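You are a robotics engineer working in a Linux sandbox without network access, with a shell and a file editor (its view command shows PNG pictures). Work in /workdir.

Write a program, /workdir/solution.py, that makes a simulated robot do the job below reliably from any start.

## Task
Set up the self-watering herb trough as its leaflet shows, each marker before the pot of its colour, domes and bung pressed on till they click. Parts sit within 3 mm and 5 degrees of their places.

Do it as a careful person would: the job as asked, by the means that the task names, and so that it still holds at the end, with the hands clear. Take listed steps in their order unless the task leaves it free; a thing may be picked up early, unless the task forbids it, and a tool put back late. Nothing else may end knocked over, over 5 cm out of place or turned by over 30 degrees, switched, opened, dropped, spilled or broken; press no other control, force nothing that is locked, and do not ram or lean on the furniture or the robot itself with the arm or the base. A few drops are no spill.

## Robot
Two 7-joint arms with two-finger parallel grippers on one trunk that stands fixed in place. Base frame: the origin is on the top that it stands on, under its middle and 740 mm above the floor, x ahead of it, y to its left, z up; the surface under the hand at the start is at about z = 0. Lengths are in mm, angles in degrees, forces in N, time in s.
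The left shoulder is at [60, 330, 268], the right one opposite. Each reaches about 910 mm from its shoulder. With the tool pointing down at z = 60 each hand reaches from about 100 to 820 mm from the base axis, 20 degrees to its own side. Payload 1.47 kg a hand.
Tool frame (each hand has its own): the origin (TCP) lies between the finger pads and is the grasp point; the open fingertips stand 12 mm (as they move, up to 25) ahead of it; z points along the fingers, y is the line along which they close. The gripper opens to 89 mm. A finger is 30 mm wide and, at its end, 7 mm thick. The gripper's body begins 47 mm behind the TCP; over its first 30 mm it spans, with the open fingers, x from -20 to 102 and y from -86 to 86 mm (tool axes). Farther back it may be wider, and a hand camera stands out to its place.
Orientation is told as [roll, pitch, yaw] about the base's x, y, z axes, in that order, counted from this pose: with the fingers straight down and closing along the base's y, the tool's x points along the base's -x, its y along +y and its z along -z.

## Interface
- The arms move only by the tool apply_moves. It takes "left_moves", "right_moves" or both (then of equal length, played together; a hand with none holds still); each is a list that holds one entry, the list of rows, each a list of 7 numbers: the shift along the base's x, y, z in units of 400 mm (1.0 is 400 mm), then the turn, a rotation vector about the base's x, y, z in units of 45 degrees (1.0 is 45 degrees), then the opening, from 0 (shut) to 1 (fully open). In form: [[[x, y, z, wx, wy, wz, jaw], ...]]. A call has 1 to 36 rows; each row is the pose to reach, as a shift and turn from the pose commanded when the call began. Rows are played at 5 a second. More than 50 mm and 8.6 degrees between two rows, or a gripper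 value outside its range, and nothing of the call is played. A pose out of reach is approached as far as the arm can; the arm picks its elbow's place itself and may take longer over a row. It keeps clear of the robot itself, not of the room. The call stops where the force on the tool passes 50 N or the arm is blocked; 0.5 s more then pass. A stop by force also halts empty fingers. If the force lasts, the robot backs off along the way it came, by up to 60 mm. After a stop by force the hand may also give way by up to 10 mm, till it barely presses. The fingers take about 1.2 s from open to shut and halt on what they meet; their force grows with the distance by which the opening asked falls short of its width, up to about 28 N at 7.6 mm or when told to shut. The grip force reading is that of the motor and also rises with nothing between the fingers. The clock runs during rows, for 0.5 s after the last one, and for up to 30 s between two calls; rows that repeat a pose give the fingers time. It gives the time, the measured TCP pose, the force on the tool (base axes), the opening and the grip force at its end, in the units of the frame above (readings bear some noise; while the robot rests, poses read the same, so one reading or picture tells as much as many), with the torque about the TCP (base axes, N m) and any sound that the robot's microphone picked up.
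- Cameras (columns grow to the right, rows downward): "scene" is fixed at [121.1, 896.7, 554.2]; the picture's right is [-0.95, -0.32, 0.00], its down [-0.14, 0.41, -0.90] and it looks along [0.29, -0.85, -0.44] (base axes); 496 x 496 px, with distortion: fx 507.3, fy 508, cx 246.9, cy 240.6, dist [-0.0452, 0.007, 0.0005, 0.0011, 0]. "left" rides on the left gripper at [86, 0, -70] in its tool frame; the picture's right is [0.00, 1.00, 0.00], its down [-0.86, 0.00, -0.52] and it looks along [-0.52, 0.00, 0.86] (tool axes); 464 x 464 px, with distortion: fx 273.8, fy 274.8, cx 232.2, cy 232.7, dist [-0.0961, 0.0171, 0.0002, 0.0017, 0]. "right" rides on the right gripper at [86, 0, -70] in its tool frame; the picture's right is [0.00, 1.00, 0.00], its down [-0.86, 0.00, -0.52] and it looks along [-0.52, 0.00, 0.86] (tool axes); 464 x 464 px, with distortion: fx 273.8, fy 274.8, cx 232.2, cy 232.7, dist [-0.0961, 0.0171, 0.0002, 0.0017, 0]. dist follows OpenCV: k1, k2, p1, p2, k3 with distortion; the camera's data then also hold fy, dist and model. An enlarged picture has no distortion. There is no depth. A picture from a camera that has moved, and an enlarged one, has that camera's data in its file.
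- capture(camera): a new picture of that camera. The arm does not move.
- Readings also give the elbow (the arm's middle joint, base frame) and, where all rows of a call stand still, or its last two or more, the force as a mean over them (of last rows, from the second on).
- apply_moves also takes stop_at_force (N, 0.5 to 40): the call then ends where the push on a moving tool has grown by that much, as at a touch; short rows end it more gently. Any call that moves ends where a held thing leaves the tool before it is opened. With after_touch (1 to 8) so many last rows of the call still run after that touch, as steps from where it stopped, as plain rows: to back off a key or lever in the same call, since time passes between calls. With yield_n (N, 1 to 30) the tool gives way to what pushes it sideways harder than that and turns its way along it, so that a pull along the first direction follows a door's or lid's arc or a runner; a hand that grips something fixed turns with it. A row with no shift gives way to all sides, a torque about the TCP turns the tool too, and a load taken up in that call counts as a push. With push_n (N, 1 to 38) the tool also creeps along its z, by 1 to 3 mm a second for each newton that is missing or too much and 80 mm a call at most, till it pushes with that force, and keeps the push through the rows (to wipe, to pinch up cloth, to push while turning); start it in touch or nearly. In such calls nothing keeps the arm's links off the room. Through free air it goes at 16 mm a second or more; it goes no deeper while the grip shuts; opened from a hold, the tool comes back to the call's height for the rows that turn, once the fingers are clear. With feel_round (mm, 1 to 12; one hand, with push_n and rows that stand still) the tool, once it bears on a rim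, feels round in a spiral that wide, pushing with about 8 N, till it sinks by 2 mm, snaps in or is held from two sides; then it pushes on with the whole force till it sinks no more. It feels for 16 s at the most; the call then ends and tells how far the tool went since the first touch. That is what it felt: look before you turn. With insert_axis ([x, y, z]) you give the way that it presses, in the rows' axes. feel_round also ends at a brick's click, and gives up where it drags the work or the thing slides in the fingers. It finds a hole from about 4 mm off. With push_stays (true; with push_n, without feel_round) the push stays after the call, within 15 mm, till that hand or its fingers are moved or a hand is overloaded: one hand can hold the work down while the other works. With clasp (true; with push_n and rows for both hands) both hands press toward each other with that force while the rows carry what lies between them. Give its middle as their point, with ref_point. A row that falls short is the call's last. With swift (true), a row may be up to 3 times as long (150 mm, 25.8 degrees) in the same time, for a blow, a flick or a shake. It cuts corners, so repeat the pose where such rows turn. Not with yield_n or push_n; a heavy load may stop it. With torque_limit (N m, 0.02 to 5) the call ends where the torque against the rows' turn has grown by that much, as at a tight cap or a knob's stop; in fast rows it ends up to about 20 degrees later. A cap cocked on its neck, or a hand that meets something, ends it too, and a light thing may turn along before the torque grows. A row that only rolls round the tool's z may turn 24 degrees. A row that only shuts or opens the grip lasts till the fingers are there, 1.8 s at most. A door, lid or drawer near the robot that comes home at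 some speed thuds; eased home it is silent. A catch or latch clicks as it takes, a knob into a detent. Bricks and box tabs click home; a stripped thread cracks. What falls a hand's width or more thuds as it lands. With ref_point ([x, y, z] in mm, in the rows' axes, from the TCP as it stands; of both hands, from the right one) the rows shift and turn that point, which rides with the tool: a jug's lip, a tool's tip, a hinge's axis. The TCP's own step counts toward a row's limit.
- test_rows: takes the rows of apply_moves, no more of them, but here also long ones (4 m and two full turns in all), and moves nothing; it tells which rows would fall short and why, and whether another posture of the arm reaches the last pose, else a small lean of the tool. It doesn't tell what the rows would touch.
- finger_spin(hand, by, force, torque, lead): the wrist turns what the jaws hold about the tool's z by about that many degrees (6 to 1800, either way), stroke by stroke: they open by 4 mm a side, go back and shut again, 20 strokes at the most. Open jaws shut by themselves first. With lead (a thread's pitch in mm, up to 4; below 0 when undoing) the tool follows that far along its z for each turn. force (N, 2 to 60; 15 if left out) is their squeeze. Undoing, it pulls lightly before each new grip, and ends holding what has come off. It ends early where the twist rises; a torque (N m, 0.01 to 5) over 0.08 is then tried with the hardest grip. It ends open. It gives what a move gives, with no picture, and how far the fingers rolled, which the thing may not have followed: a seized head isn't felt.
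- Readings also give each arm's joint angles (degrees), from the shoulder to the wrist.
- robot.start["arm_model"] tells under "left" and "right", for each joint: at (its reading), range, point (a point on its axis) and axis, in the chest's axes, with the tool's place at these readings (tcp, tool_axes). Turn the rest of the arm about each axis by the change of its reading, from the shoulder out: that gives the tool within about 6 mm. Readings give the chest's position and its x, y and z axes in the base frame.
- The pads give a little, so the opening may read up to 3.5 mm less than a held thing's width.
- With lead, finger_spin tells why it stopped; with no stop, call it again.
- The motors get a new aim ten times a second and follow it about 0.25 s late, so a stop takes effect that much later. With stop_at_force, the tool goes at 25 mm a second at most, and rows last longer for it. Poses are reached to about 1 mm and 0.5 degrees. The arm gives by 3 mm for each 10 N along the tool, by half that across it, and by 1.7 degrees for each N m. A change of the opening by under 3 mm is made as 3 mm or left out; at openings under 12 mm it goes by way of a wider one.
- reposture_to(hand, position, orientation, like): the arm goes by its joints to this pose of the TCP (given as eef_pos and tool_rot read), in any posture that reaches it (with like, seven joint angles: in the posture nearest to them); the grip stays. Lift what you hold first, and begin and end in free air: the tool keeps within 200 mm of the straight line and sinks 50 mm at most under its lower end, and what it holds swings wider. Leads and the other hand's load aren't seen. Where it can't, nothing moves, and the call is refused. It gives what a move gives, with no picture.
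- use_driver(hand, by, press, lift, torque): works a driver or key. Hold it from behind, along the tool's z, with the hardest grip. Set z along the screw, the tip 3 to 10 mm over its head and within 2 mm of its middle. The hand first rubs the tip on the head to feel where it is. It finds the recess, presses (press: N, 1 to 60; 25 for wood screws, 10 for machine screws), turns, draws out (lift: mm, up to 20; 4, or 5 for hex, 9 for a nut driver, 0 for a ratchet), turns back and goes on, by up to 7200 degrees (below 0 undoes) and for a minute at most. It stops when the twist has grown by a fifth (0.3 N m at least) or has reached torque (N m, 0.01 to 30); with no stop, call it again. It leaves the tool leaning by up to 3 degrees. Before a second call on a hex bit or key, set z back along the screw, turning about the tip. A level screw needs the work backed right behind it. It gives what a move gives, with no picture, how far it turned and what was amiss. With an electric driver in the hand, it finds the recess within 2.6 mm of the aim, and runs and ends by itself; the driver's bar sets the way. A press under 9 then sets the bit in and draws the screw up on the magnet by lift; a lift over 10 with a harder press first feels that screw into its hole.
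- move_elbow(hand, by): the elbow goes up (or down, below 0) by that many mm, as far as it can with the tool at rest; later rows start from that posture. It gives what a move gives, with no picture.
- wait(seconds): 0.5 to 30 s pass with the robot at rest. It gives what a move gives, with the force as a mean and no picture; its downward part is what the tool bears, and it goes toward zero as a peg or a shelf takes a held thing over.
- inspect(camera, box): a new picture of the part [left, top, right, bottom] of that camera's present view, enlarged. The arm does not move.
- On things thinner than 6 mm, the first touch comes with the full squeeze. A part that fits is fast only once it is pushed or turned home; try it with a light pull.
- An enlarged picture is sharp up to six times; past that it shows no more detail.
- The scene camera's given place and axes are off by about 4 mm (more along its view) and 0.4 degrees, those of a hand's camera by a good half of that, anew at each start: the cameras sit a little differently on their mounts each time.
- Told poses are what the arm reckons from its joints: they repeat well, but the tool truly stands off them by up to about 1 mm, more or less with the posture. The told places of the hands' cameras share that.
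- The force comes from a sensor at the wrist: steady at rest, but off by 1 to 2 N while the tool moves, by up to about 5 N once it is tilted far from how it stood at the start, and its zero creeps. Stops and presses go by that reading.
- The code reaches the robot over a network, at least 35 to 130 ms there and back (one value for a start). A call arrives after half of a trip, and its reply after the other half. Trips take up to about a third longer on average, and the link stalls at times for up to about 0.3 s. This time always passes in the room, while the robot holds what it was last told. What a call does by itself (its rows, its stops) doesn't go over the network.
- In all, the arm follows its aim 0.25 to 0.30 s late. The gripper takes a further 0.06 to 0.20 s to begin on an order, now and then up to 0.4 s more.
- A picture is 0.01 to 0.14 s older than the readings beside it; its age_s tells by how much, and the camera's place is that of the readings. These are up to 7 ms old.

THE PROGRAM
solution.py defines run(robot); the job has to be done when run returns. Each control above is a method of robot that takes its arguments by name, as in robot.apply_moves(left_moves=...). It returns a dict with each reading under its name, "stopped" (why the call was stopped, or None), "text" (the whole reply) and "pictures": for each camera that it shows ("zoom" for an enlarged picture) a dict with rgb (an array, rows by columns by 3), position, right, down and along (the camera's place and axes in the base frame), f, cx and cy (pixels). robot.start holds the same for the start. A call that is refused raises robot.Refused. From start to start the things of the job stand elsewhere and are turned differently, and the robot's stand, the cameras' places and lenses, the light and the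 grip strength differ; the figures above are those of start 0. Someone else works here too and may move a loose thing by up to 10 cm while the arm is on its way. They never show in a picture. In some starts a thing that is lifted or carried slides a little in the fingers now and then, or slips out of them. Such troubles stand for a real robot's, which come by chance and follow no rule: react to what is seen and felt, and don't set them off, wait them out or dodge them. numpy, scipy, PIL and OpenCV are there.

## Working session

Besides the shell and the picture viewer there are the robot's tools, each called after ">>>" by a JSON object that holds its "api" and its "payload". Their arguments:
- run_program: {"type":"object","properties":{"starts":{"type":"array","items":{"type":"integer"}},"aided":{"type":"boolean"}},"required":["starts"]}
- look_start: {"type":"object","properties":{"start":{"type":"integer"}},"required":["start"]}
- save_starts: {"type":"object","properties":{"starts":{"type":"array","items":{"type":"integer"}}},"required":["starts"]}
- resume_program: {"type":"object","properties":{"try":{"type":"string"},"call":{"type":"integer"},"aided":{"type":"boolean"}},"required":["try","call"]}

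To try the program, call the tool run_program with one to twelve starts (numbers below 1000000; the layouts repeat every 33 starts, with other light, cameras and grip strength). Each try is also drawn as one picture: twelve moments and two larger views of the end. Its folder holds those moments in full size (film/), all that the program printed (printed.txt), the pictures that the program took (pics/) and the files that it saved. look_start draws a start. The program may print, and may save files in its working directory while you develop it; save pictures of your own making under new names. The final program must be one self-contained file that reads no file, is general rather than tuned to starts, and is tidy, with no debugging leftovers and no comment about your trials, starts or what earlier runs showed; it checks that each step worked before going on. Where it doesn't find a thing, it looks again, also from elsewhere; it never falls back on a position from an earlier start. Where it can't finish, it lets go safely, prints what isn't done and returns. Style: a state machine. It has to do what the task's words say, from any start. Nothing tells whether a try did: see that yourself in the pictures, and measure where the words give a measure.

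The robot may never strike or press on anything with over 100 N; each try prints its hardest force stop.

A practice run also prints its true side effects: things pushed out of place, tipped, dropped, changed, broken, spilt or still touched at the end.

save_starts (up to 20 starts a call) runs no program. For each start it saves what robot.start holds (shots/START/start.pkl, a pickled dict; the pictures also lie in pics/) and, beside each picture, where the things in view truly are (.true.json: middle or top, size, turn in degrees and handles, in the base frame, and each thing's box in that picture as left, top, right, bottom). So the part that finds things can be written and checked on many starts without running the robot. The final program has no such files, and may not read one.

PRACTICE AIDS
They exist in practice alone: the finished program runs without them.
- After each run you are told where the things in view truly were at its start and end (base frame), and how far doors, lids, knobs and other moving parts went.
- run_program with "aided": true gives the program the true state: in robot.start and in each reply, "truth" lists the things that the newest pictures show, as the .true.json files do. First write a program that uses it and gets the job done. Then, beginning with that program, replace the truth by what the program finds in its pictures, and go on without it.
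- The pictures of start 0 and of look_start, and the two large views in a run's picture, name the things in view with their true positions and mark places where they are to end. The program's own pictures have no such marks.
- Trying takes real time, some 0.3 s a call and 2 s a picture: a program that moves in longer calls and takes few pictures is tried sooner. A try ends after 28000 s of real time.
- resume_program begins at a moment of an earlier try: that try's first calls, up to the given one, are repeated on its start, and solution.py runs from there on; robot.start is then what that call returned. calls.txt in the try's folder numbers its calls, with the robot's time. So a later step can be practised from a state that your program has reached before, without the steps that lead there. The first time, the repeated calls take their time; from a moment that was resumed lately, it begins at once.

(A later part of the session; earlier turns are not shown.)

View /tmp/a.png

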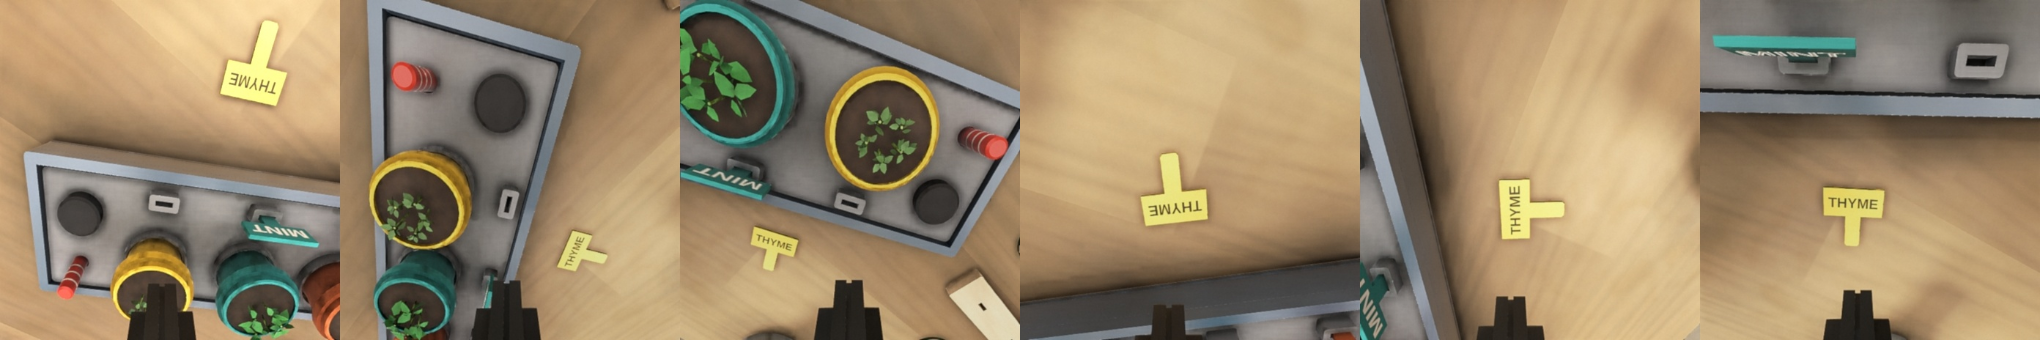

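```bash
cd /workdir; ls; ls runs | tail -8; wc -l src/*
```

```text
__pycache__
dev
pics
runs
shots
solution.py
src
start0
039_start138
039_start140
039_start141
039_start142
040_start143
040_start144
040_start145
040_start146
   83 src/10_geom.py
  109 src/20_shapes.py
  167 src/30_vision.py
  138 src/40_parts.py
  249 src/50_arm.py
  312 src/60_plan.py
  185 src/70_find.py
  146 src/75_fit.py
  766 src/80_job.py
 2155 total
```

```bash
cd /workdir; ls runs/040_start144 | head -20; grep -n -E "fit|study|#8[0-9]|#7[5-9]" runs/040_start144/log.txt | tail -60 | cut -c1-220
```

```text
calls.txt
film
film.png
log.pkl
log.txt
moves.pkl
ov_000.jpg
ov_001.jpg
ov_002.jpg
ov_003.jpg
ov_004.jpg
ov_005.jpg
ov_006.jpg
ov_007.jpg
ov_008.jpg
ov_009.jpg
ov_010.jpg
ov_011.jpg
ov_012.jpg
ov_013.jpg
193:   sight deck #75 at [265.7 163.5  38.9] d [-0.5  0.4 -1.1] [ 0.   0.  -0.1] sc 0.69 sh 0.84 TRUE err [-0.3 -0.5 -1.1] tilt 0.0/0
194:   sight marker #76 at [219.8 165.7  48.2] d [ 0.7 -0.9  1.2] [-0.4  0.4  0.3] sc 0.91 sh 0.97 TRUE err [-0.  -0.2  0.2] tilt 0.6/0
198:   sight marker #77 at [ 259.5 -186.9    4.8] d [-0.3 -0.5 -0.2] [ 0.3 -0.1  0.2] sc 0.84 sh 0.98 TRUE err [ 1.5  0.  -0.2] tilt 0.3/0
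201:   sight deck #78 at [266.8 163.8  38.7] d [ 1.1  0.3 -1.3] [ 0.1 -0.1  0.1] sc 0.94 sh 0.99 TRUE err [ 0.8 -0.2 -1.3] tilt 0.1/0
202:   sight deck #79 at [266.8 163.6  39. ] d [-0.1 -0.2 -1. ] [ 0.2 -0.2 -0.1] sc 0.69 sh 0.84 TRUE err [ 0.7 -0.4 -1. ] tilt 0.3/0
213:     fit marker [274.8 134.   72.2] tilt 6 e 0.36 hue 0.46 low 48.5
214:     fit marker [284.5 133.   76.5] tilt 25 e 0.38 hue 0.37 low 53.8
215:     fit marker [290.8 111.2  82.2] tilt 23 e 0.45 hue 0.39 low 59.9
216:     fit marker [287.1 104.6  90.1] tilt 46 e 0.39 hue 0.44 low 71.8
217:     fit marker [298.   90.3 111.8] tilt 43 e 0.42 hue 0.27 low 92.4
218:     fit marker [298.9 112.4  82.7] tilt 55 e 0.45 hue 0.26 low 66.5
219:     fit marker [286.  108.  101.4] tilt 72 e 0.42 hue 0.41 low 85.1
220:     fit marker [284.  109.9 103.2] tilt 84 e 0.39 hue 0.38 low 83.8
221:     fit marker [279.5 108.   99.7] tilt 88 e 0.38 hue 0.41 low 76.9
222:     fit marker [283.4 109.  103. ] tilt 88 e 0.39 hue 0.29 low 80.6
223:     fit marker [283.9 105.2  95.7] tilt 131 e 0.36 hue 0.48 low 63.2
224:     fit marker [278.8 118.1  81.4] tilt 170 e 0.35 hue 0.42 low 54.4
225:     fit marker [290.8 111.2  82.2] tilt 23 e 0.45 hue 0.39 low 59.9
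226:     fit marker [298.9 112.4  82.7] tilt 55 e 0.45 hue 0.26 low 66.5
227:     fit marker [286.  108.  101.4] tilt 72 e 0.42 hue 0.41 low 85.1
228:     fit marker [296.7  99.3  99. ] tilt 89 e 0.45 hue 0.35 low 79.5
229:     fit marker [283.4 109.  103. ] tilt 88 e 0.39 hue 0.29 low 80.6
230:     fit marker [292.4  99.2  94.5] tilt 128 e 0.36 hue 0.51 low 62.2
231:     fit marker [283.9 105.2  95.7] tilt 131 e 0.36 hue 0.48 low 63.2
232:     fit marker [278.8 118.1  81.4] tilt 170 e 0.35 hue 0.42 low 54.4
233:     fit marker [280.1 110.5  72.3] tilt 170 e 0.37 hue 0.40 low 45.7
234:   study marker #80 near [255.3  98.1 158.3] ->
239:     fit marker [142.  104.3  -2.2] tilt 58 e 0.58 hue 0.08 low -15.8
240:     fit marker [141.5 104.1  -0.2] tilt 88 e 0.86 hue 0.07 low -2.3
241:     fit marker [141.5 104.1  -0.2] tilt 88 e 0.86 hue 0.07 low -2.4
242:     fit marker [141.5 104.1  -0.2] tilt 89 e 0.86 hue 0.07 low -2.1
243:     fit marker [141.5 104.1  -0.2] tilt 89 e 0.86 hue 0.07 low -2.2
244:     fit marker [141.6 104.1  -0.3] tilt 89 e 0.86 hue 0.07 low -2.3
245:     fit marker [141.5 104.1  -0.1] tilt 89 e 0.86 hue 0.07 low -2.0
246:     fit marker [141.5 104.1  -0.1] tilt 89 e 0.86 hue 0.07 low -2.0
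247:     fit marker [141.3 104.1   0.2] tilt 92 e 0.84 hue 0.07 low -3.1
248:     fit marker [140.9 104.1   0.8] tilt 120 e 0.58 hue 0.10 low -12.6
249:     fit marker [164.  115.9   1. ] tilt 161 e 0.35 hue 0.14 low -25.6
250:     fit marker [164.5 115.    1.1] tilt 163 e 0.36 hue 0.15 low -24.6
251:     fit marker [164.5 115.    1. ] tilt 163 e 0.36 hue 0.15 low -24.6
252:   study marker #81 near [156. 107.  24.] ->
```

```bash
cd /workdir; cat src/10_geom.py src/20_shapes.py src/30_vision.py
```

```text
import functools
import itertools
import re
from collections import Counter
from dataclasses import dataclass, replace

import cv2
import numpy as np
from scipy.spatial.transform import Rotation

# ---------------------------------------------------------------- poses (4 x 4; mm, degrees)

UP = np.array([0.0, 0.0, 1.0])


def pose(xyz=(0, 0, 0), rot=None):
    T = np.eye(4)
    T[:3, 3] = xyz
    if rot is not None:
        T[:3, :3] = rot
    return T


def rotvec(v):
    return Rotation.from_rotvec(np.asarray(v, float), degrees=True).as_matrix()


def turn_between(a, b):
    """Rotation vector, in base axes, that turns pose a into pose b."""
    return Rotation.from_matrix(b[:3, :3] @ a[:3, :3].T).as_rotvec(degrees=True)


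def standing(x, y, z=0.0, yaw=0.0):
    return pose((x, y, z), rotvec((0, 0, yaw)))


def moved(T, shift=(0, 0, 0), turn=(0, 0, 0), pivot=(0, 0, 0)):
    """T shifted along the base axes and turned about a point given in its own frame."""
    rot = rotvec(turn) @ T[:3, :3]
    return pose(T[:3, 3] + shift + (T[:3, :3] - rot) @ pivot, rot)


def raised(T, dz):
    return moved(T, (0, 0, dz))


def inv(T):
    return pose(-T[:3, :3].T @ T[:3, 3], T[:3, :3].T)


def apply(T, points):
    return np.asarray(points, float) @ T[:3, :3].T + T[:3, 3]


def norm(v):
    return np.linalg.norm(v, axis=-1)


def unit(v):
    return v / (norm(v)[..., None] + 1e-12)


def wrap(angle, period=360.0):
    return (angle + period / 2) % period - period / 2


def heading(v):
    return np.degrees(np.arctan2(v[1], v[0]))


def yaw_of(T):
    return heading(T[:3, 0])


def tilt_of(T):
    return np.degrees(np.arccos(np.clip(T[2, 2], -1, 1)))


def gap(a, b):
    """Level distance between two poses."""
    return norm(a[:2, 3] - b[:2, 3])


# ---------------------------------------------------------------- shapes
# An outline is an array of rows [point, tangent] in the shape's own frame.

def line(a, b, step=2.0):
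    a, b = np.array(a, float), np.array(b, float)
    n = max(2, int(norm(b - a) / step))
    points = a + (np.arange(n)[:, None] + 0.5) / n * (b - a)
    return np.c_[points, np.tile(unit(b - a), (n, 1))]


def ring(x, y, z, radius, step=2.0):
    t = np.linspace(0, 2 * np.pi, max(16, int(2 * np.pi * radius / step)), endpoint=False)
    c, s, o = np.cos(t), np.sin(t), np.zeros_like(t)
    return np.c_[x + radius * c, y + radius * s, z + o, -s, c, o]


def frame(x, y, z, length, width, corner=0.0, step=2.0):
    a, b = length / 2, width / 2
    sides = []
    for s in (-1, 1):
        sides.append(line((x - a + corner, y + s * b, z), (x + a - corner, y + s * b, z), step))
        sides.append(line((x + s * a, y - b + corner, z), (x + s * a, y + b - corner, z), step))
    return np.vstack(sides)


def box_points(low, high, step):
    """A grid of points through a box."""
    ticks = [np.linspace(a, b, int(np.ceil((b - a) / step)) + 1) for a, b in zip(low, high)]
    return np.array(list(itertools.product(*ticks)))


def behind_boxes(points, eye, boxes):
    """Which points are hidden from the eye by boxes given as (low corner, high corner)."""
    ray = eye - points
    ray = np.where(np.abs(ray) < 1e-9, 1e-9, ray)
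    hidden = np.zeros(len(points), bool)
    for low, high in boxes:
        a, b = (np.array(low) - points) / ray, (np.array(high) - points) / ray
        enter, leave = np.minimum(a, b).max(1), np.maximum(a, b).min(1)
        hidden |= (enter < leave) & (leave > 0) & (enter < 1)
    return hidden


class Blocky:
    """A shape with fixed edges; its boxes hide the edges behind them."""

    def __init__(self, edges, boxes=()):
        self.edges = np.vstack([np.zeros((0, 6)), *edges])
        self.boxes = [(np.array(low) + 0.3, np.array(high) - 0.3) for low, high in boxes]

    def outline(self, eye):
        return self.edges[~self.hides(self.edges[:, :3], eye)]

    def hides(self, points, eye):
        return behind_boxes(points, eye, self.boxes)


class Round:
    """A solid turned about z. Its profile lists (radius, height) from the foot upward."""

    def __init__(self, profile, rings=(), flanks=None, step=1.5):
        self.r, self.z = np.array(profile, float).T
        self.z = self.z + 1e-4 * np.arange(len(self.z))
        self.edges = np.vstack([ring(0, 0, z, r, step) for r, z in list(profile) + list(rings)])
        self.flanks = flanks or [p for p in zip(profile, profile[1:]) if p[1][1] - p[0][1] > 4]
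        self.step = step

    def outline(self, eye):
        parts = [self.edges]
        for (r0, z0), (r1, z1) in self.flanks:
            at_eye = r0 + (r1 - r0) * (eye[2] - z0) / (z1 - z0)
            if abs(at_eye) < 0.95 * norm(eye[:2]):
                for side in (-1, 1):
                    t = np.arctan2(eye[1], eye[0]) + side * np.arccos(at_eye / norm(eye[:2]))
                    c, s = np.cos(t), np.sin(t)
                    parts.append(line((r0 * c, r0 * s, z0), (r1 * c, r1 * s, z1), self.step))
        edges = np.vstack(parts)
        return edges[~self.hides(edges[:, :3], eye)]

    def hides(self, points, eye):
        way = np.geomspace(0.7, 90, 24)[:, None, None] * unit(eye - points) + points
        radius = np.interp(way[..., 2], self.z, self.r, left=-1, right=-1)
        return (norm(way[..., :2]) < radius - 0.15).any(0)


class Group:
    """Several shapes, each given with its pose in the group's frame."""

    def __init__(self, members):
        self.members = members

    def outline(self, eye):
        parts = []
        for shape, T in self.members:
            edges = shape.outline(apply(inv(T), eye))
            parts.append(np.c_[apply(T, edges[:, :3]), edges[:, 3:] @ T[:3, :3].T])
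        edges = np.vstack(parts)
        return edges[~hidden_by(self.members, edges[:, :3], eye)]


def hidden_by(screens, points, eye):
    """Which points are hidden from the eye by shapes given with their poses."""
    hidden = np.zeros(np.shape(points)[:-1], bool)
    for shape, T in screens:
        back = inv(T)
        hidden |= shape.hides(apply(back, points), apply(back, eye))
    return hidden


# ---------------------------------------------------------------- pictures and shape fitting

SWELL = 0.1     # blur and glare make a thing look wider or narrower by about this much


class View:
    """A picture and the pose of its camera (x right, y down, z along the view)."""

    def __init__(self, picture, camera, screens=()):
        self.picture, self.rgb = picture, picture["rgb"]
        self.camera, self.eye = camera, camera[:3, 3]
        self.focal = np.array([picture["f"], picture.get("fy", picture["f"])])
        self.centre = np.array([picture["cx"], picture["cy"]]) - 0.5
        self.dist = np.array(picture.get("dist", np.zeros(5)), float)
        self.screens = list(screens)
        self.size = np.array(self.rgb.shape[1::-1])
        self.level = (self.rgb / (np.median(self.rgb) + 25)).astype(np.float32)
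        self.soft = cv2.GaussianBlur(self.level, (0, 0), 0.8)
        self.cache = {}

    def seen_from(self, camera):
        return View(self.picture, camera)

    def behind(self, screens):
        """The same view with more shapes, given with their poses, that hide what is behind them."""
        return View(self.picture, self.camera, self.screens + screens)

    def project(self, points):
        local = (points - self.eye) @ self.camera[:3, :3]
        depth = np.maximum(local[..., 2], 1e-3)
        u, v = np.clip(local[..., 0] / depth, -3, 3), np.clip(local[..., 1] / depth, -3, 3)
        if self.dist.any():
            k1, k2, p1, p2, k3 = self.dist
            r2 = u * u + v * v
            g = 1 + r2 * (k1 + r2 * (k2 + r2 * k3))
            u, v = (u * g + 2 * p1 * u * v + p2 * (r2 + 2 * u * u),
                    v * g + p1 * (r2 + 2 * v * v) + 2 * p2 * u * v)
        return np.stack([u, v], -1) * self.focal + self.centre

    def on_level(self, pixels, z):
        """The points at height z that these pixels show."""
        flat = (np.array(pixels, float).reshape(-1, 1, 2) - self.centre) / self.focal
        flat = cv2.undistortPoints(flat, np.eye(3), self.dist)[:, 0]
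        rays = np.c_[flat, np.ones(len(flat))] @ self.camera[:3, :3].T
        return self.eye + rays * ((z - self.eye[2]) / np.minimum(rays[:, 2], -1e-3))[:, None]

    def scale(self, points):
        """Pixels to a millimetre."""
        return self.focal[0] / np.maximum((points - self.eye) @ self.camera[:3, 2], 1.0)

    def shows(self, points, margin=3):
        uv = self.project(points)
        inside = ((uv > margin) & (uv < self.size - 1 - margin)).all(-1)
        return inside & ~hidden_by(self.screens, points, self.eye)

    def edge_field(self, blur):
        """Per pixel the edge's doubled direction, of length 1 where the edge is strong."""
        if blur not in self.cache:
            tone = cv2.GaussianBlur(np.log(self.level + 0.17), (0, 0), blur)
            gx, gy = (cv2.Sobel(tone, cv2.CV_32F, *d) * (blur / 8) for d in ((1, 0), (0, 1)))
            xx, xy, yy = (gx * gx).sum(2), (gx * gy).sum(2), (gy * gy).sum(2)
            self.cache[blur] = np.dstack([xx - yy, 2 * xy]) / (xx + yy + 0.035 ** 2)[..., None]
        return self.cache[blur]

    def trace(self, shape, T):
        """The shape's visible edge points (base frame), their pixels and their normals."""
        edges = shape.outline(apply(inv(T), self.eye))
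        points, tangents = apply(T, edges[:, :3]), edges[:, 3:] @ T[:3, :3].T
        seen = self.shows(points)
        points, tangents = points[seen], tangents[seen]
        uv = self.project(points)
        along = unit(self.project(points + 0.1 * tangents) - uv)
        return points, uv, np.c_[-along[:, 1], along[:, 0]]


def sample(image, uv, outside=cv2.BORDER_CONSTANT):
    """Image values at an (n, m, 2) array of pixels."""
    return cv2.remap(image, uv.astype(np.float32), None, cv2.INTER_LINEAR, borderMode=outside)


def agreement(view, shape, T, shifts, slack, most=240):
    """For each shift of the shape the mean agreement of its outline with the picture's edges."""
    points, uv, normals = view.trace(shape, T)
    if len(points) < 12:
        return np.zeros(len(shifts)), 0
    keep = np.linspace(0, len(points) - 1, min(len(points), most)).astype(int)
    points, (nx, ny) = points[keep], normals[keep].T
    blur = float(np.clip(np.round(slack * np.median(view.scale(points)) * 2) / 2, 0.7, 6))
    found = sample(view.edge_field(blur), view.project(points + shifts[:, None]))
    return (found[..., 0] * (nx * nx - ny * ny) + found[..., 1] * (2 * nx * ny)).mean(1), len(uv)


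def search(views, shape, starts, reach, step, axes=((1, 0, 0), (0, 1, 0))):
    """The best pose among the starts and their shifts on a grid, short ones first, and its score."""
    counts = np.ceil(np.broadcast_to(reach, len(axes)) / step)
    ticks = [np.arange(-n, n + 1) * step for n in counts]
    shifts = np.array(list(itertools.product(*ticks))) @ np.array(axes, float)
    best, best_score = starts[0], -1.0
    for T in starts:
        scores, counts = zip(*(agreement(v, shape, T, shifts, 0.45 * step) for v in views))
        total = np.array(counts) @ np.array(scores) / max(sum(counts), 1) - 0.004 * norm(shifts)
        if total.max() > best_score:
            best, best_score = moved(T, shifts[total.argmax()]), total.max()
    return best, best_score


def match(views, shape, T, slack=0.8):
    """How well the shape's outline lies on the pictures' edges, up to 1."""
    return search(views, shape, [T], 0, slack)[1]


def nearest_edges(view, uv, normals, reach):
    """Along each normal the offset (pixels) of the strongest edge near by, and whether one is."""
    t = np.arange(-np.ceil(reach) - 1.5, np.ceil(reach) + 1.6, 0.5)
    strip = sample(view.soft, uv[:, None] + t[:, None] * normals[:, None], cv2.BORDER_REPLICATE)
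    slope, t = norm(strip[:, 2:] - strip[:, :-2]), t[1:-1]
    peak = (slope[:, 1:-1] >= slope[:, :-2]) & (slope[:, 1:-1] > slope[:, 2:])
    worth = peak * np.sqrt(slope[:, 1:-1]) * np.exp(-0.7 * (t[1:-1] / reach) ** 2)
    rows, k = np.arange(len(uv)), worth.argmax(1) + 1
    a, b, c = slope[rows, k - 1], slope[rows, k], slope[rows, k + 1]
    offset = t[k] + 0.25 * np.clip((a - c) / np.minimum(a - 2 * b + c, -1e-9), -2, 2)
    return offset, peak[rows, k - 1] & (b > 0.018)


def refine(views, shape, start, loose, reaches=(2.0, 1.2, 0.8, 0.6, 0.5), prior=None, axes=None,
           pivot=(0, 0, 0)):
    """Fits the shape's pose to the pictures' edges.

    loose tells how far the pose may lie from the prior: three shifts of the shape's pivot and three
    turns about it, along the given axes. Returns the pose and the share of the outline found.
    """
    prior = start if prior is None else prior
    axes = np.eye(3) if axes is None else axes
    stiffness = np.diag(1 / np.maximum([*loose, SWELL], 1e-3) ** 2)
    T, share = start, 0.0
    for reach in reaches:
        rows, misses, spans, total = [], [], [], 0
        for view in views:
            points, uv, normals = view.trace(shape, T)
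            if len(points) < 6:
                continue
            scale = np.median(view.scale(points))
            span = max(reach * scale, 1.2)
            offset, found = nearest_edges(view, uv, normals, span)
            pull = np.stack([((view.project(points + 0.1 * a) - uv) * normals).sum(1) * 10
                             for a in axes.T], 1)
            lever = np.cross((points - apply(T, pivot)) @ axes, pull) * np.pi / 180
            outward = unit(apply(inv(T), points) * (1, 1, 0)) @ T[:3, :3].T @ axes
            rows.append(np.c_[pull, lever, (outward * pull).sum(1)][found] / scale)
            misses.append(offset[found] / scale)
            spans.append(np.full(found.sum(), span / scale))
            total += len(points)
        if sum(map(len, misses)) < 8:
            return T, 0.0
        J, miss, span = np.vstack(rows), np.concatenate(misses), np.concatenate(spans)
        away = np.r_[(apply(T, pivot) - apply(prior, pivot)) @ axes, turn_between(prior, T) @ axes, 0]
        step = np.zeros(7)
        for _ in range(5):
            weight = 1 / (1 + ((miss - J @ step) / (0.3 * span)) ** 2)
            weight *= min(1.0, 60 / len(miss)) / (0.2 * span) ** 2
            step = np.linalg.solve((J.T * weight) @ J + stiffness,
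                                   (J.T * weight) @ miss - stiffness @ away)
        T = moved(T, axes @ step[:3], axes @ step[3:6], pivot)
        share = (np.abs(miss - J @ step) < 0.6 * span).sum() / total
    return T, share
```

```bash
cd /workdir; cat src/40_parts.py src/70_find.py
```

```text
# ---------------------------------------------------------------- the kit
# Each frame lies under the middle of the part's foot. The deck's x points to the bung's end.

HERBS = ("basil", "mint", "thyme")
STATIONS = (-102.0, -24.0, 54.0)
LEDGE, RIM, PLATE, FLOOR, IN_HOLDER = 40.0, 53.0, 8.0, 8.0, 5.0
POT_ROW, MARKER_ROW, FLOAT_HOLE, BUNG_HOLE = 14.0, -40.0, (118.0, 27.0), (116.0, -21.0)


def deck_shape():
    edges = [frame(0, 0, PLATE, 290, 104, 5, 3), ring(*BUNG_HOLE, PLATE, 12.25, 1.5),
             ring(*FLOAT_HOLE, PLATE, 6.25, 1.5)]
    for x in STATIONS:
        edges += [ring(x, POT_ROW, PLATE, 7.25), ring(x, POT_ROW, 18, 27, 3),
                  ring(x, POT_ROW, 18, 24.7, 3), frame(x, MARKER_ROW, 20, 22.1, 12.1, 2, 1.5),
                  frame(x, MARKER_ROW, 20, 12.5, 3.5, 0.6, 1.5)]
    sockets = [((x - 11, MARKER_ROW + y - 2, PLATE - 1), (x + 11, MARKER_ROW + y + 2, 20))
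               for x in STATIONS for y in (-4, 4)]
    return Blocky(edges, [((-145, -52, 0), (145, 52, PLATE)), *sockets])


def trough_shape():
    edges = [frame(0, 0, RIM, 308, 122, 5, 4), frame(0, 0, RIM, 291.6, 105.6, 3, 4),
             frame(0, 0, LEDGE, 277.7, 91.7, 3, 6)]
    walls = [((-154, y - 4.1, 0), (154, y + 4.1, RIM)) for y in (-56.9, 56.9)]
    walls += [((x - 4.1, -61, 0), (x + 4.1, 61, RIM)) for x in (-149.9, 149.9)]
    return Blocky(edges, walls)


def marker_shape():
    edges = []
    for y in (-1.4, 1.4):
        edges += [line((-22, y, 47.8), (22, y, 47.8), 1), line((-4, y, 0.6), (4, y, 0.6), 1)]
        for s in (-1, 1):
            edges += [line((s * 22.9, y, 27), (s * 22.9, y, 47), 1),
                      line((s * 7, y, 26.15), (s * 22, y, 26.15), 1),
                      line((s * 6, y, 3), (s * 6, y, 26), 1)]
    edges += [line((x, -1.1, z), (x, 1.1, z), 0.4) for x in (-22.7, 22.7) for z in (26.4, 47.5)]
    return Blocky(edges, [((-22.9, -1.4, 26.15), (22.9, 1.4, 47.8)), ((-6, -1.4, 0.6), (6, 1.4, 27))])


def stick_shape(radius, chamfer, length):
    return Round([(radius - chamfer, 0), (radius, chamfer), (radius, length - chamfer),
                  (radius - chamfer, length)], step=1.0)


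def on_leaflet(x, z):
    return x, -96.5 + 0.51 * z, z


def leaflet_shape():
    corners = [on_leaflet(x, z) for x, z in ((-210, 265), (-210, 2), (210, 2), (210, 265))]
    return Blocky([line(a, b, 6) for a, b in zip(corners, corners[1:])])


@dataclass(eq=False)
class Kind:
    name: str
    shape: object
    size: tuple        # half length, half width, corner radius, height
    width: float       # between the pads
    hold: tuple        # where the fingertips go
    travel: float      # from the first touch to the seat
    proud: float       # how far above its seat it may stand when it is let go
    period: float = 0  # the turn after which it looks the same; 0 if it is round
    clicks: bool = False

    @property
    def middle(self):
        return UP * self.size[3] / 2


LEAFLET = Kind("leaflet", leaflet_shape(), (210, 97, 0, 265), 0, (), 0, 0, 360)
TROUGH = Kind("trough", trough_shape(), (154, 61, 5, RIM), 0, (), 0, 0, 180)
DECK = Kind("deck", deck_shape(), (145, 52, 5, 20), 54, (STATIONS[1], POT_ROW, 9.5), 13, 3, 360)
WICK = Kind("wick", stick_shape(7.0, 2.0, 67), (7, 7, 7, 67), 14, (0, 0, 52), 40, 5)
FLOAT = Kind("float", stick_shape(5.95, 1.5, 85), (6, 6, 6, 85), 12, (0, 0, 63), 40, 5)
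BUNG = Kind("bung", Round([(10.6, 0), (12, 1.5), (12, 8), (16, 8), (16, 20), (14, 22)], step=1.0),
            (16, 16, 16, 22), 32, (0, 0, 11), 8, 4, clicks=True)
POT = Kind("pot", Round([(22.3, 0), (26, 39), (30, 39), (30, 47), (27, 47), (27, 53)], [(24.5, 53)]),
           (30, 30, 30, 76), 60, (0, 0, 31), 27, 3.5)
MARKER = Kind("marker", marker_shape(), (23, 1.5, 0, 48), 2.8, (0, 0, 34), 12, 3.5, 180)
DOME = Kind("dome", Round([(7.9, 48), (7.9, 61.5), (6.5, 63)], [(30.5, 0), (30.5, 4), (24, 43)],
                          [((7.9, 48), (7.9, 61.5)), ((30.2, 4), (29.9, 37))]),
            (31, 31, 31, 63), 16, (0, 0, 50), 6, 4.2, clicks=True)
STICKS, IN_BLOCKS = (WICK, FLOAT), (WICK, FLOAT, MARKER)
HOLDER = Blocky([], [((-26, -26, -5), (26, 26, 17.5))])


@dataclass(eq=False)
class Part:
    kind: Kind
    pose: np.ndarray
    herb: str = ""
    fallen: bool = False  # found by a close search, in whatever way it lies

    @property
    def tone(self):
        return self.herb or self.kind.name

    @property
    def middle(self):
        return apply(self.pose, self.kind.middle)

    @property
    def askew(self):
        return tilt_of(self.pose) > 12

    @property
    def lying(self):
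        return tilt_of(self.pose) > 50 and self.kind is not DECK


@dataclass(eq=False)
class Step:
    """One part to put in; its seat is told in the deck's frame (the deck's in the trough's)."""
    kind: Kind
    seat: np.ndarray
    herb: str = ""
    part: Part = None
    tries: int = 0
    failed: tuple = ()       # the ways of holding the part that came to nothing
    home: np.ndarray = None  # where the part stood on the table

    def __str__(self):
        return f"{self.herb} {self.kind.name}".strip()


def leaflet_steps():
    herbs = list(zip(STATIONS, HERBS))
    return ([Step(DECK, standing(0, 0, LEDGE))]
            + [Step(WICK, standing(x, POT_ROW, FLOOR - LEDGE)) for x in STATIONS]
            + [Step(FLOAT, standing(*FLOAT_HOLE, FLOOR - LEDGE)), Step(BUNG, standing(*BUNG_HOLE))]
            + [Step(POT, standing(x, POT_ROW, PLATE), herb) for x, herb in herbs]
            + [Step(MARKER, standing(x, MARKER_ROW, PLATE), herb) for x, herb in herbs]
            + [Step(DOME, standing(x, POT_ROW, PLATE + 47)) for x in STATIONS])


# ---------------------------------------------------------------- finding things on the table

TABLE = ((-60, -820), (760, 820))
TONE_AXES = np.array([[1 / 3, 1 / 3, 1 / 3], [1, -1, 0], [0.5, 0.5, -1]], np.float32)

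# Log colours against the table's wood (lightness, red over green, yellow over blue), and spreads.
TONES = {
    "wood": ((0.0, 0.0, 0.0), (0.7, 0.07, 0.11)),
    "trough": ((-0.05, -0.26, -0.48), (0.6, 0.11, 0.13)),
    "deck": ((0.1, -0.17, -0.37), (0.5, 0.07, 0.09)),
    "leaflet": ((0.25, -0.12, -0.23), (0.5, 0.07, 0.10)),
    "wick": ((0.58, -0.16, -0.33), (0.35, 0.12, 0.15)),
    "float": ((-0.35, 0.8, 0.3), (0.6, 0.45, 0.35)),
    "bung": ((-0.8, -0.16, -0.35), (0.35, 0.11, 0.15)),
    "dome": ((-0.15, -0.56, -0.19), (0.45, 0.25, 0.16)),
    "glass": ((0.15, -0.19, -0.24), (0.35, 0.07, 0.08)),
    "basil": ((-0.3, 0.42, 0.42), (0.6, 0.27, 0.30)),
    "mint": ((-0.3, -0.75, -0.55), (0.6, 0.45, 0.28)),
    "thyme": ((-0.05, -0.01, 0.72), (0.62, 0.19, 0.47)),
}


def circle(radius, z):
    return ring(0, 0, z, radius, 4)[:, :3]


def border(length, width, z):
    return frame(0, 0, z, length, width, 0, 8)[:, :3]


def stripe(xs, z):
    return [on_leaflet(x, z) for x in xs]


# Points of each kind that show its colour, and points round it that don't.
PATTERNS = {
    "trough": (border(298, 112, RIM), border(330, 144, RIM)),
    "deck": (border(274, 88, PLATE), border(310, 124, PLATE)),
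    "leaflet": (sum((stripe(range(-195, 196, 15), z) for z in (20, 70, 120)), []),
                stripe(range(-195, 196, 30), -20)
                + sum((stripe((-255, -240, -225, 225, 240, 255), z) for z in (20, 70, 120)), [])),
    "wick": (circle(2.5, 70), circle(17, 70)),
    "float": (np.vstack([circle(2, 87), circle(2, 70), circle(2, 47)]), circle(17, 87)),
    "bung": (circle(9, 20), circle(24, 20)),
    "dome": (circle(3, 58), circle(17, 58)),
    "pot": (circle(27.5, 47), np.vstack([circle(12, 47), circle(44, 47)])),
    "marker": (line((-21, 0, 47), (21, 0, 47))[:, :3], border(72, 44, 47)),
}


def tones_of(view):
    return np.log(view.rgb.astype(np.float32) + 5) @ TONE_AXES.T


def wood_in(view):
    """The tone of the table's wood in a wide view."""
    spots = box_points((60, -620, 0), (600, 620, 0), 12)
    seen = sample(tones_of(view), view.project(spots[view.shows(spots)])[None])[0]
    warmth = seen[:, 1] + seen[:, 2]
    return np.median(seen[np.abs(warmth - np.percentile(warmth, 75)) < 0.07], 0)


def likeness(tones, tone):
    """How like the named tone these are, up to 1."""
    middle, spread = np.array(TONES[tone], np.float32)
    return 1 / (1 + (((tones - middle) / spread) ** 2).sum(-1) ** 3)


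def peaks_of(scores, span, least):
    peaks = np.argwhere((scores >= cv2.dilate(scores, np.ones((span, span)))) & (scores > least))
    return sorted(map(tuple, peaks), key=lambda peak: -scores[peak])


class Chart:
    """The colours that several views show on level planes over the table."""

    def __init__(self, views, feet):
        self.views, self.cache = views, {}
        self.tones = [tones_of(view) - wood_in(view) for view in views]
        self.clear = [self.clear_of(view) for view in views]
        self.table = self.table_top(feet)

    @staticmethod
    def clear_of(view):
        """Where the hand doesn't hide the table."""
        pixels = np.dstack(np.meshgrid(*(np.arange(1.5, n, 4) for n in view.size)))
        clear = view.shows(view.on_level(pixels, 0), 1).reshape(pixels.shape[:2])
        clear = cv2.erode(clear.astype(np.float32), np.ones((3, 3)), borderValue=0)
        return cv2.resize(clear, tuple(view.size.tolist()))

    def table_top(self, feet):
        """A mask of the table: all within the largest stretch of wood but the robot's feet."""
        wood = cv2.erode((self.evidence("wood", 0, 6) > 0.4).astype(np.uint8), np.ones((2, 2)))
        outlines, _ = cv2.findContours(wood, cv2.RETR_EXTERNAL, cv2.CHAIN_APPROX_SIMPLE)
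        top = np.zeros(wood.shape, np.float32)
        cv2.fillConvexPoly(top, cv2.convexHull(max(outlines, key=cv2.contourArea)), 1)
        for foot in feet:
            cv2.circle(top, ((foot - TABLE[0]) / 6).round().astype(int)[::-1].tolist(), 17, 0, -1)
        return top

    def evidence(self, tone, z, cell):
        """For each cell of the plane at that height, how far the views agree that it has the tone."""
        if (tone, z, cell) not in self.cache:
            x, y = np.meshgrid(*(np.arange(a, b, cell) for a, b in zip(*TABLE)), indexing="ij")
            points, total, count = np.dstack([x, y, np.full(x.shape, z)]), 0, 0.06
            for view, tones, clear in zip(self.views, self.tones, self.clear):
                uv = view.project(points)
                steep = np.maximum(unit(view.eye - points)[..., 2] - 0.55, 0)
                weight = steep * sample(clear, uv) * ((uv > 0) & (uv < view.size - 1)).all(-1)
                total, count = total + weight * likeness(sample(tones, uv), tone), count + weight
            self.cache[tone, z, cell] = (total / count).astype(np.float32)
        return self.cache[tone, z, cell]

    def candidates(self, kind, tone):
        """The poses in which the kind's pattern matches best, with their scores."""
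        inside, outside = (np.array(points, float) for points in PATTERNS[kind.name])
        points = np.vstack([inside, outside])
        weights = np.r_[np.full(len(inside), 1 / len(inside)), np.full(len(outside), -1 / len(outside))]
        cell, turn = (6, 3) if kind.size[0] > 100 else (3, 12)
        half = int(norm(points[:, :2]).max() / cell) + 1
        levels = {z: self.evidence(tone, z, cell) for z in set(points[:, 2])}
        table = cv2.resize(self.table, levels[points[0, 2]].shape[::-1])
        yaws, scores = np.arange(0, kind.period or 1, turn), []
        for yaw in yaws:
            i, j = (apply(standing(0, 0, 0, yaw), points)[:, :2].T / cell).round().astype(int) + half
            score = 0
            for z, evidence in levels.items():
                kernel = np.zeros((2 * half + 1,) * 2, np.float32)
                np.add.at(kernel, (i, j), weights * (points[:, 2] == z))
                score = score + cv2.filter2D(evidence * table, -1, kernel, borderType=cv2.BORDER_CONSTANT)
            scores.append(score)
        best, which = np.max(scores, 0), np.argmax(scores, 0)
        peaks = peaks_of(best, 11, 0.1)
        foot = IN_HOLDER if kind in IN_BLOCKS else 0
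        return [(standing(*(TABLE[0] + cell * np.array(p)), foot, yaws[which[p]]), best[p]) for p in peaks]

    def patches(self, tone, radius, earlier):
        """The middles of patches of that tone and about that size, at any height, new ones first."""
        scores = []
        for z in range(5, 95, 14):
            now = self.evidence(tone, z, 3)
            new = now - 0.6 * np.minimum(now, earlier.evidence(tone, z, 3))
            scores.append(cv2.GaussianBlur(new, (0, 0), radius / 5) - cv2.GaussianBlur(new, (0, 0), radius / 1.5))
        best = np.max(scores, 0) * cv2.resize(self.table, scores[0].shape[::-1])
        return [TABLE[0] + 3 * np.array(peak) for peak in peaks_of(best, 25, 0.04)]

    def confirm(self, kind, T):
        """Fits the kind's outline near the pose; returns the pose and how well the edges agree."""
        body = apply(T, part_points(kind))
        worth = [v.shows(body).mean() * (unit(v.eye - T[:3, 3])[2] - 0.5) for v in self.views]
        views = [self.views[k] for k in np.argsort(worth)[::-1][:4] if worth[k] > 0.4 * max(worth)]
        if not views:
            return T, 0.0
        turns = (0, 180) if kind is DECK else (0,)
        turns = [t + d for t in turns for d in ((-2, 0, 2) if kind.period else (0,))]
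        big = kind.size[0] > 100
        T, _ = search(views, kind.shape, [moved(T, turn=(0, 0, t)) for t in turns],
                      15 if big else 4, 3 if big else 2)
        T, _ = refine(views, kind.shape, T, (4, 4, 0, 0, 0, 4 if kind.period else 0), (4, 3, 2))
        return T, match(views, kind.shape, T, 2)

    def find(self, kind, herb, count, taken, ghosts=()):
        """Up to count things of the kind, clear of those already found and of earlier mistakes."""
        ranked = []
        free = ((T, colour) for T, colour in self.candidates(kind, herb or kind.name)
                if not any(overlap(Part(kind, T), other) for other in taken)
                and (kind is not LEAFLET or T[:2, 1] @ unit(T[:2, 3]) > 0.5))
        for T, colour in itertools.islice(free, 3 * count + 3):
            T, edges = self.confirm(kind, T)
            note("candidate", kind, herb, T, colour, edges)
            if edges > 0.15 and colour * edges > 0.07 and all(gap(T, G) > 40 for G in ghosts):
                ranked.append((colour * edges, Part(kind, T, herb)))
        found = []
        for _, part in sorted(ranked, key=lambda entry: -entry[0]):
            if not any(overlap(part, other) for other in found):
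                found.append(part)
        return found[:count]


def overlap(a, b):
    """Whether the middle of one thing lies on the other."""
    return any((np.abs(apply(inv(T), S[:3, 3])[:2]) < np.array(size[:2]) + 8).all()
               for (T, size), (S, _) in itertools.permutations([footprint(a), footprint(b)]))
```

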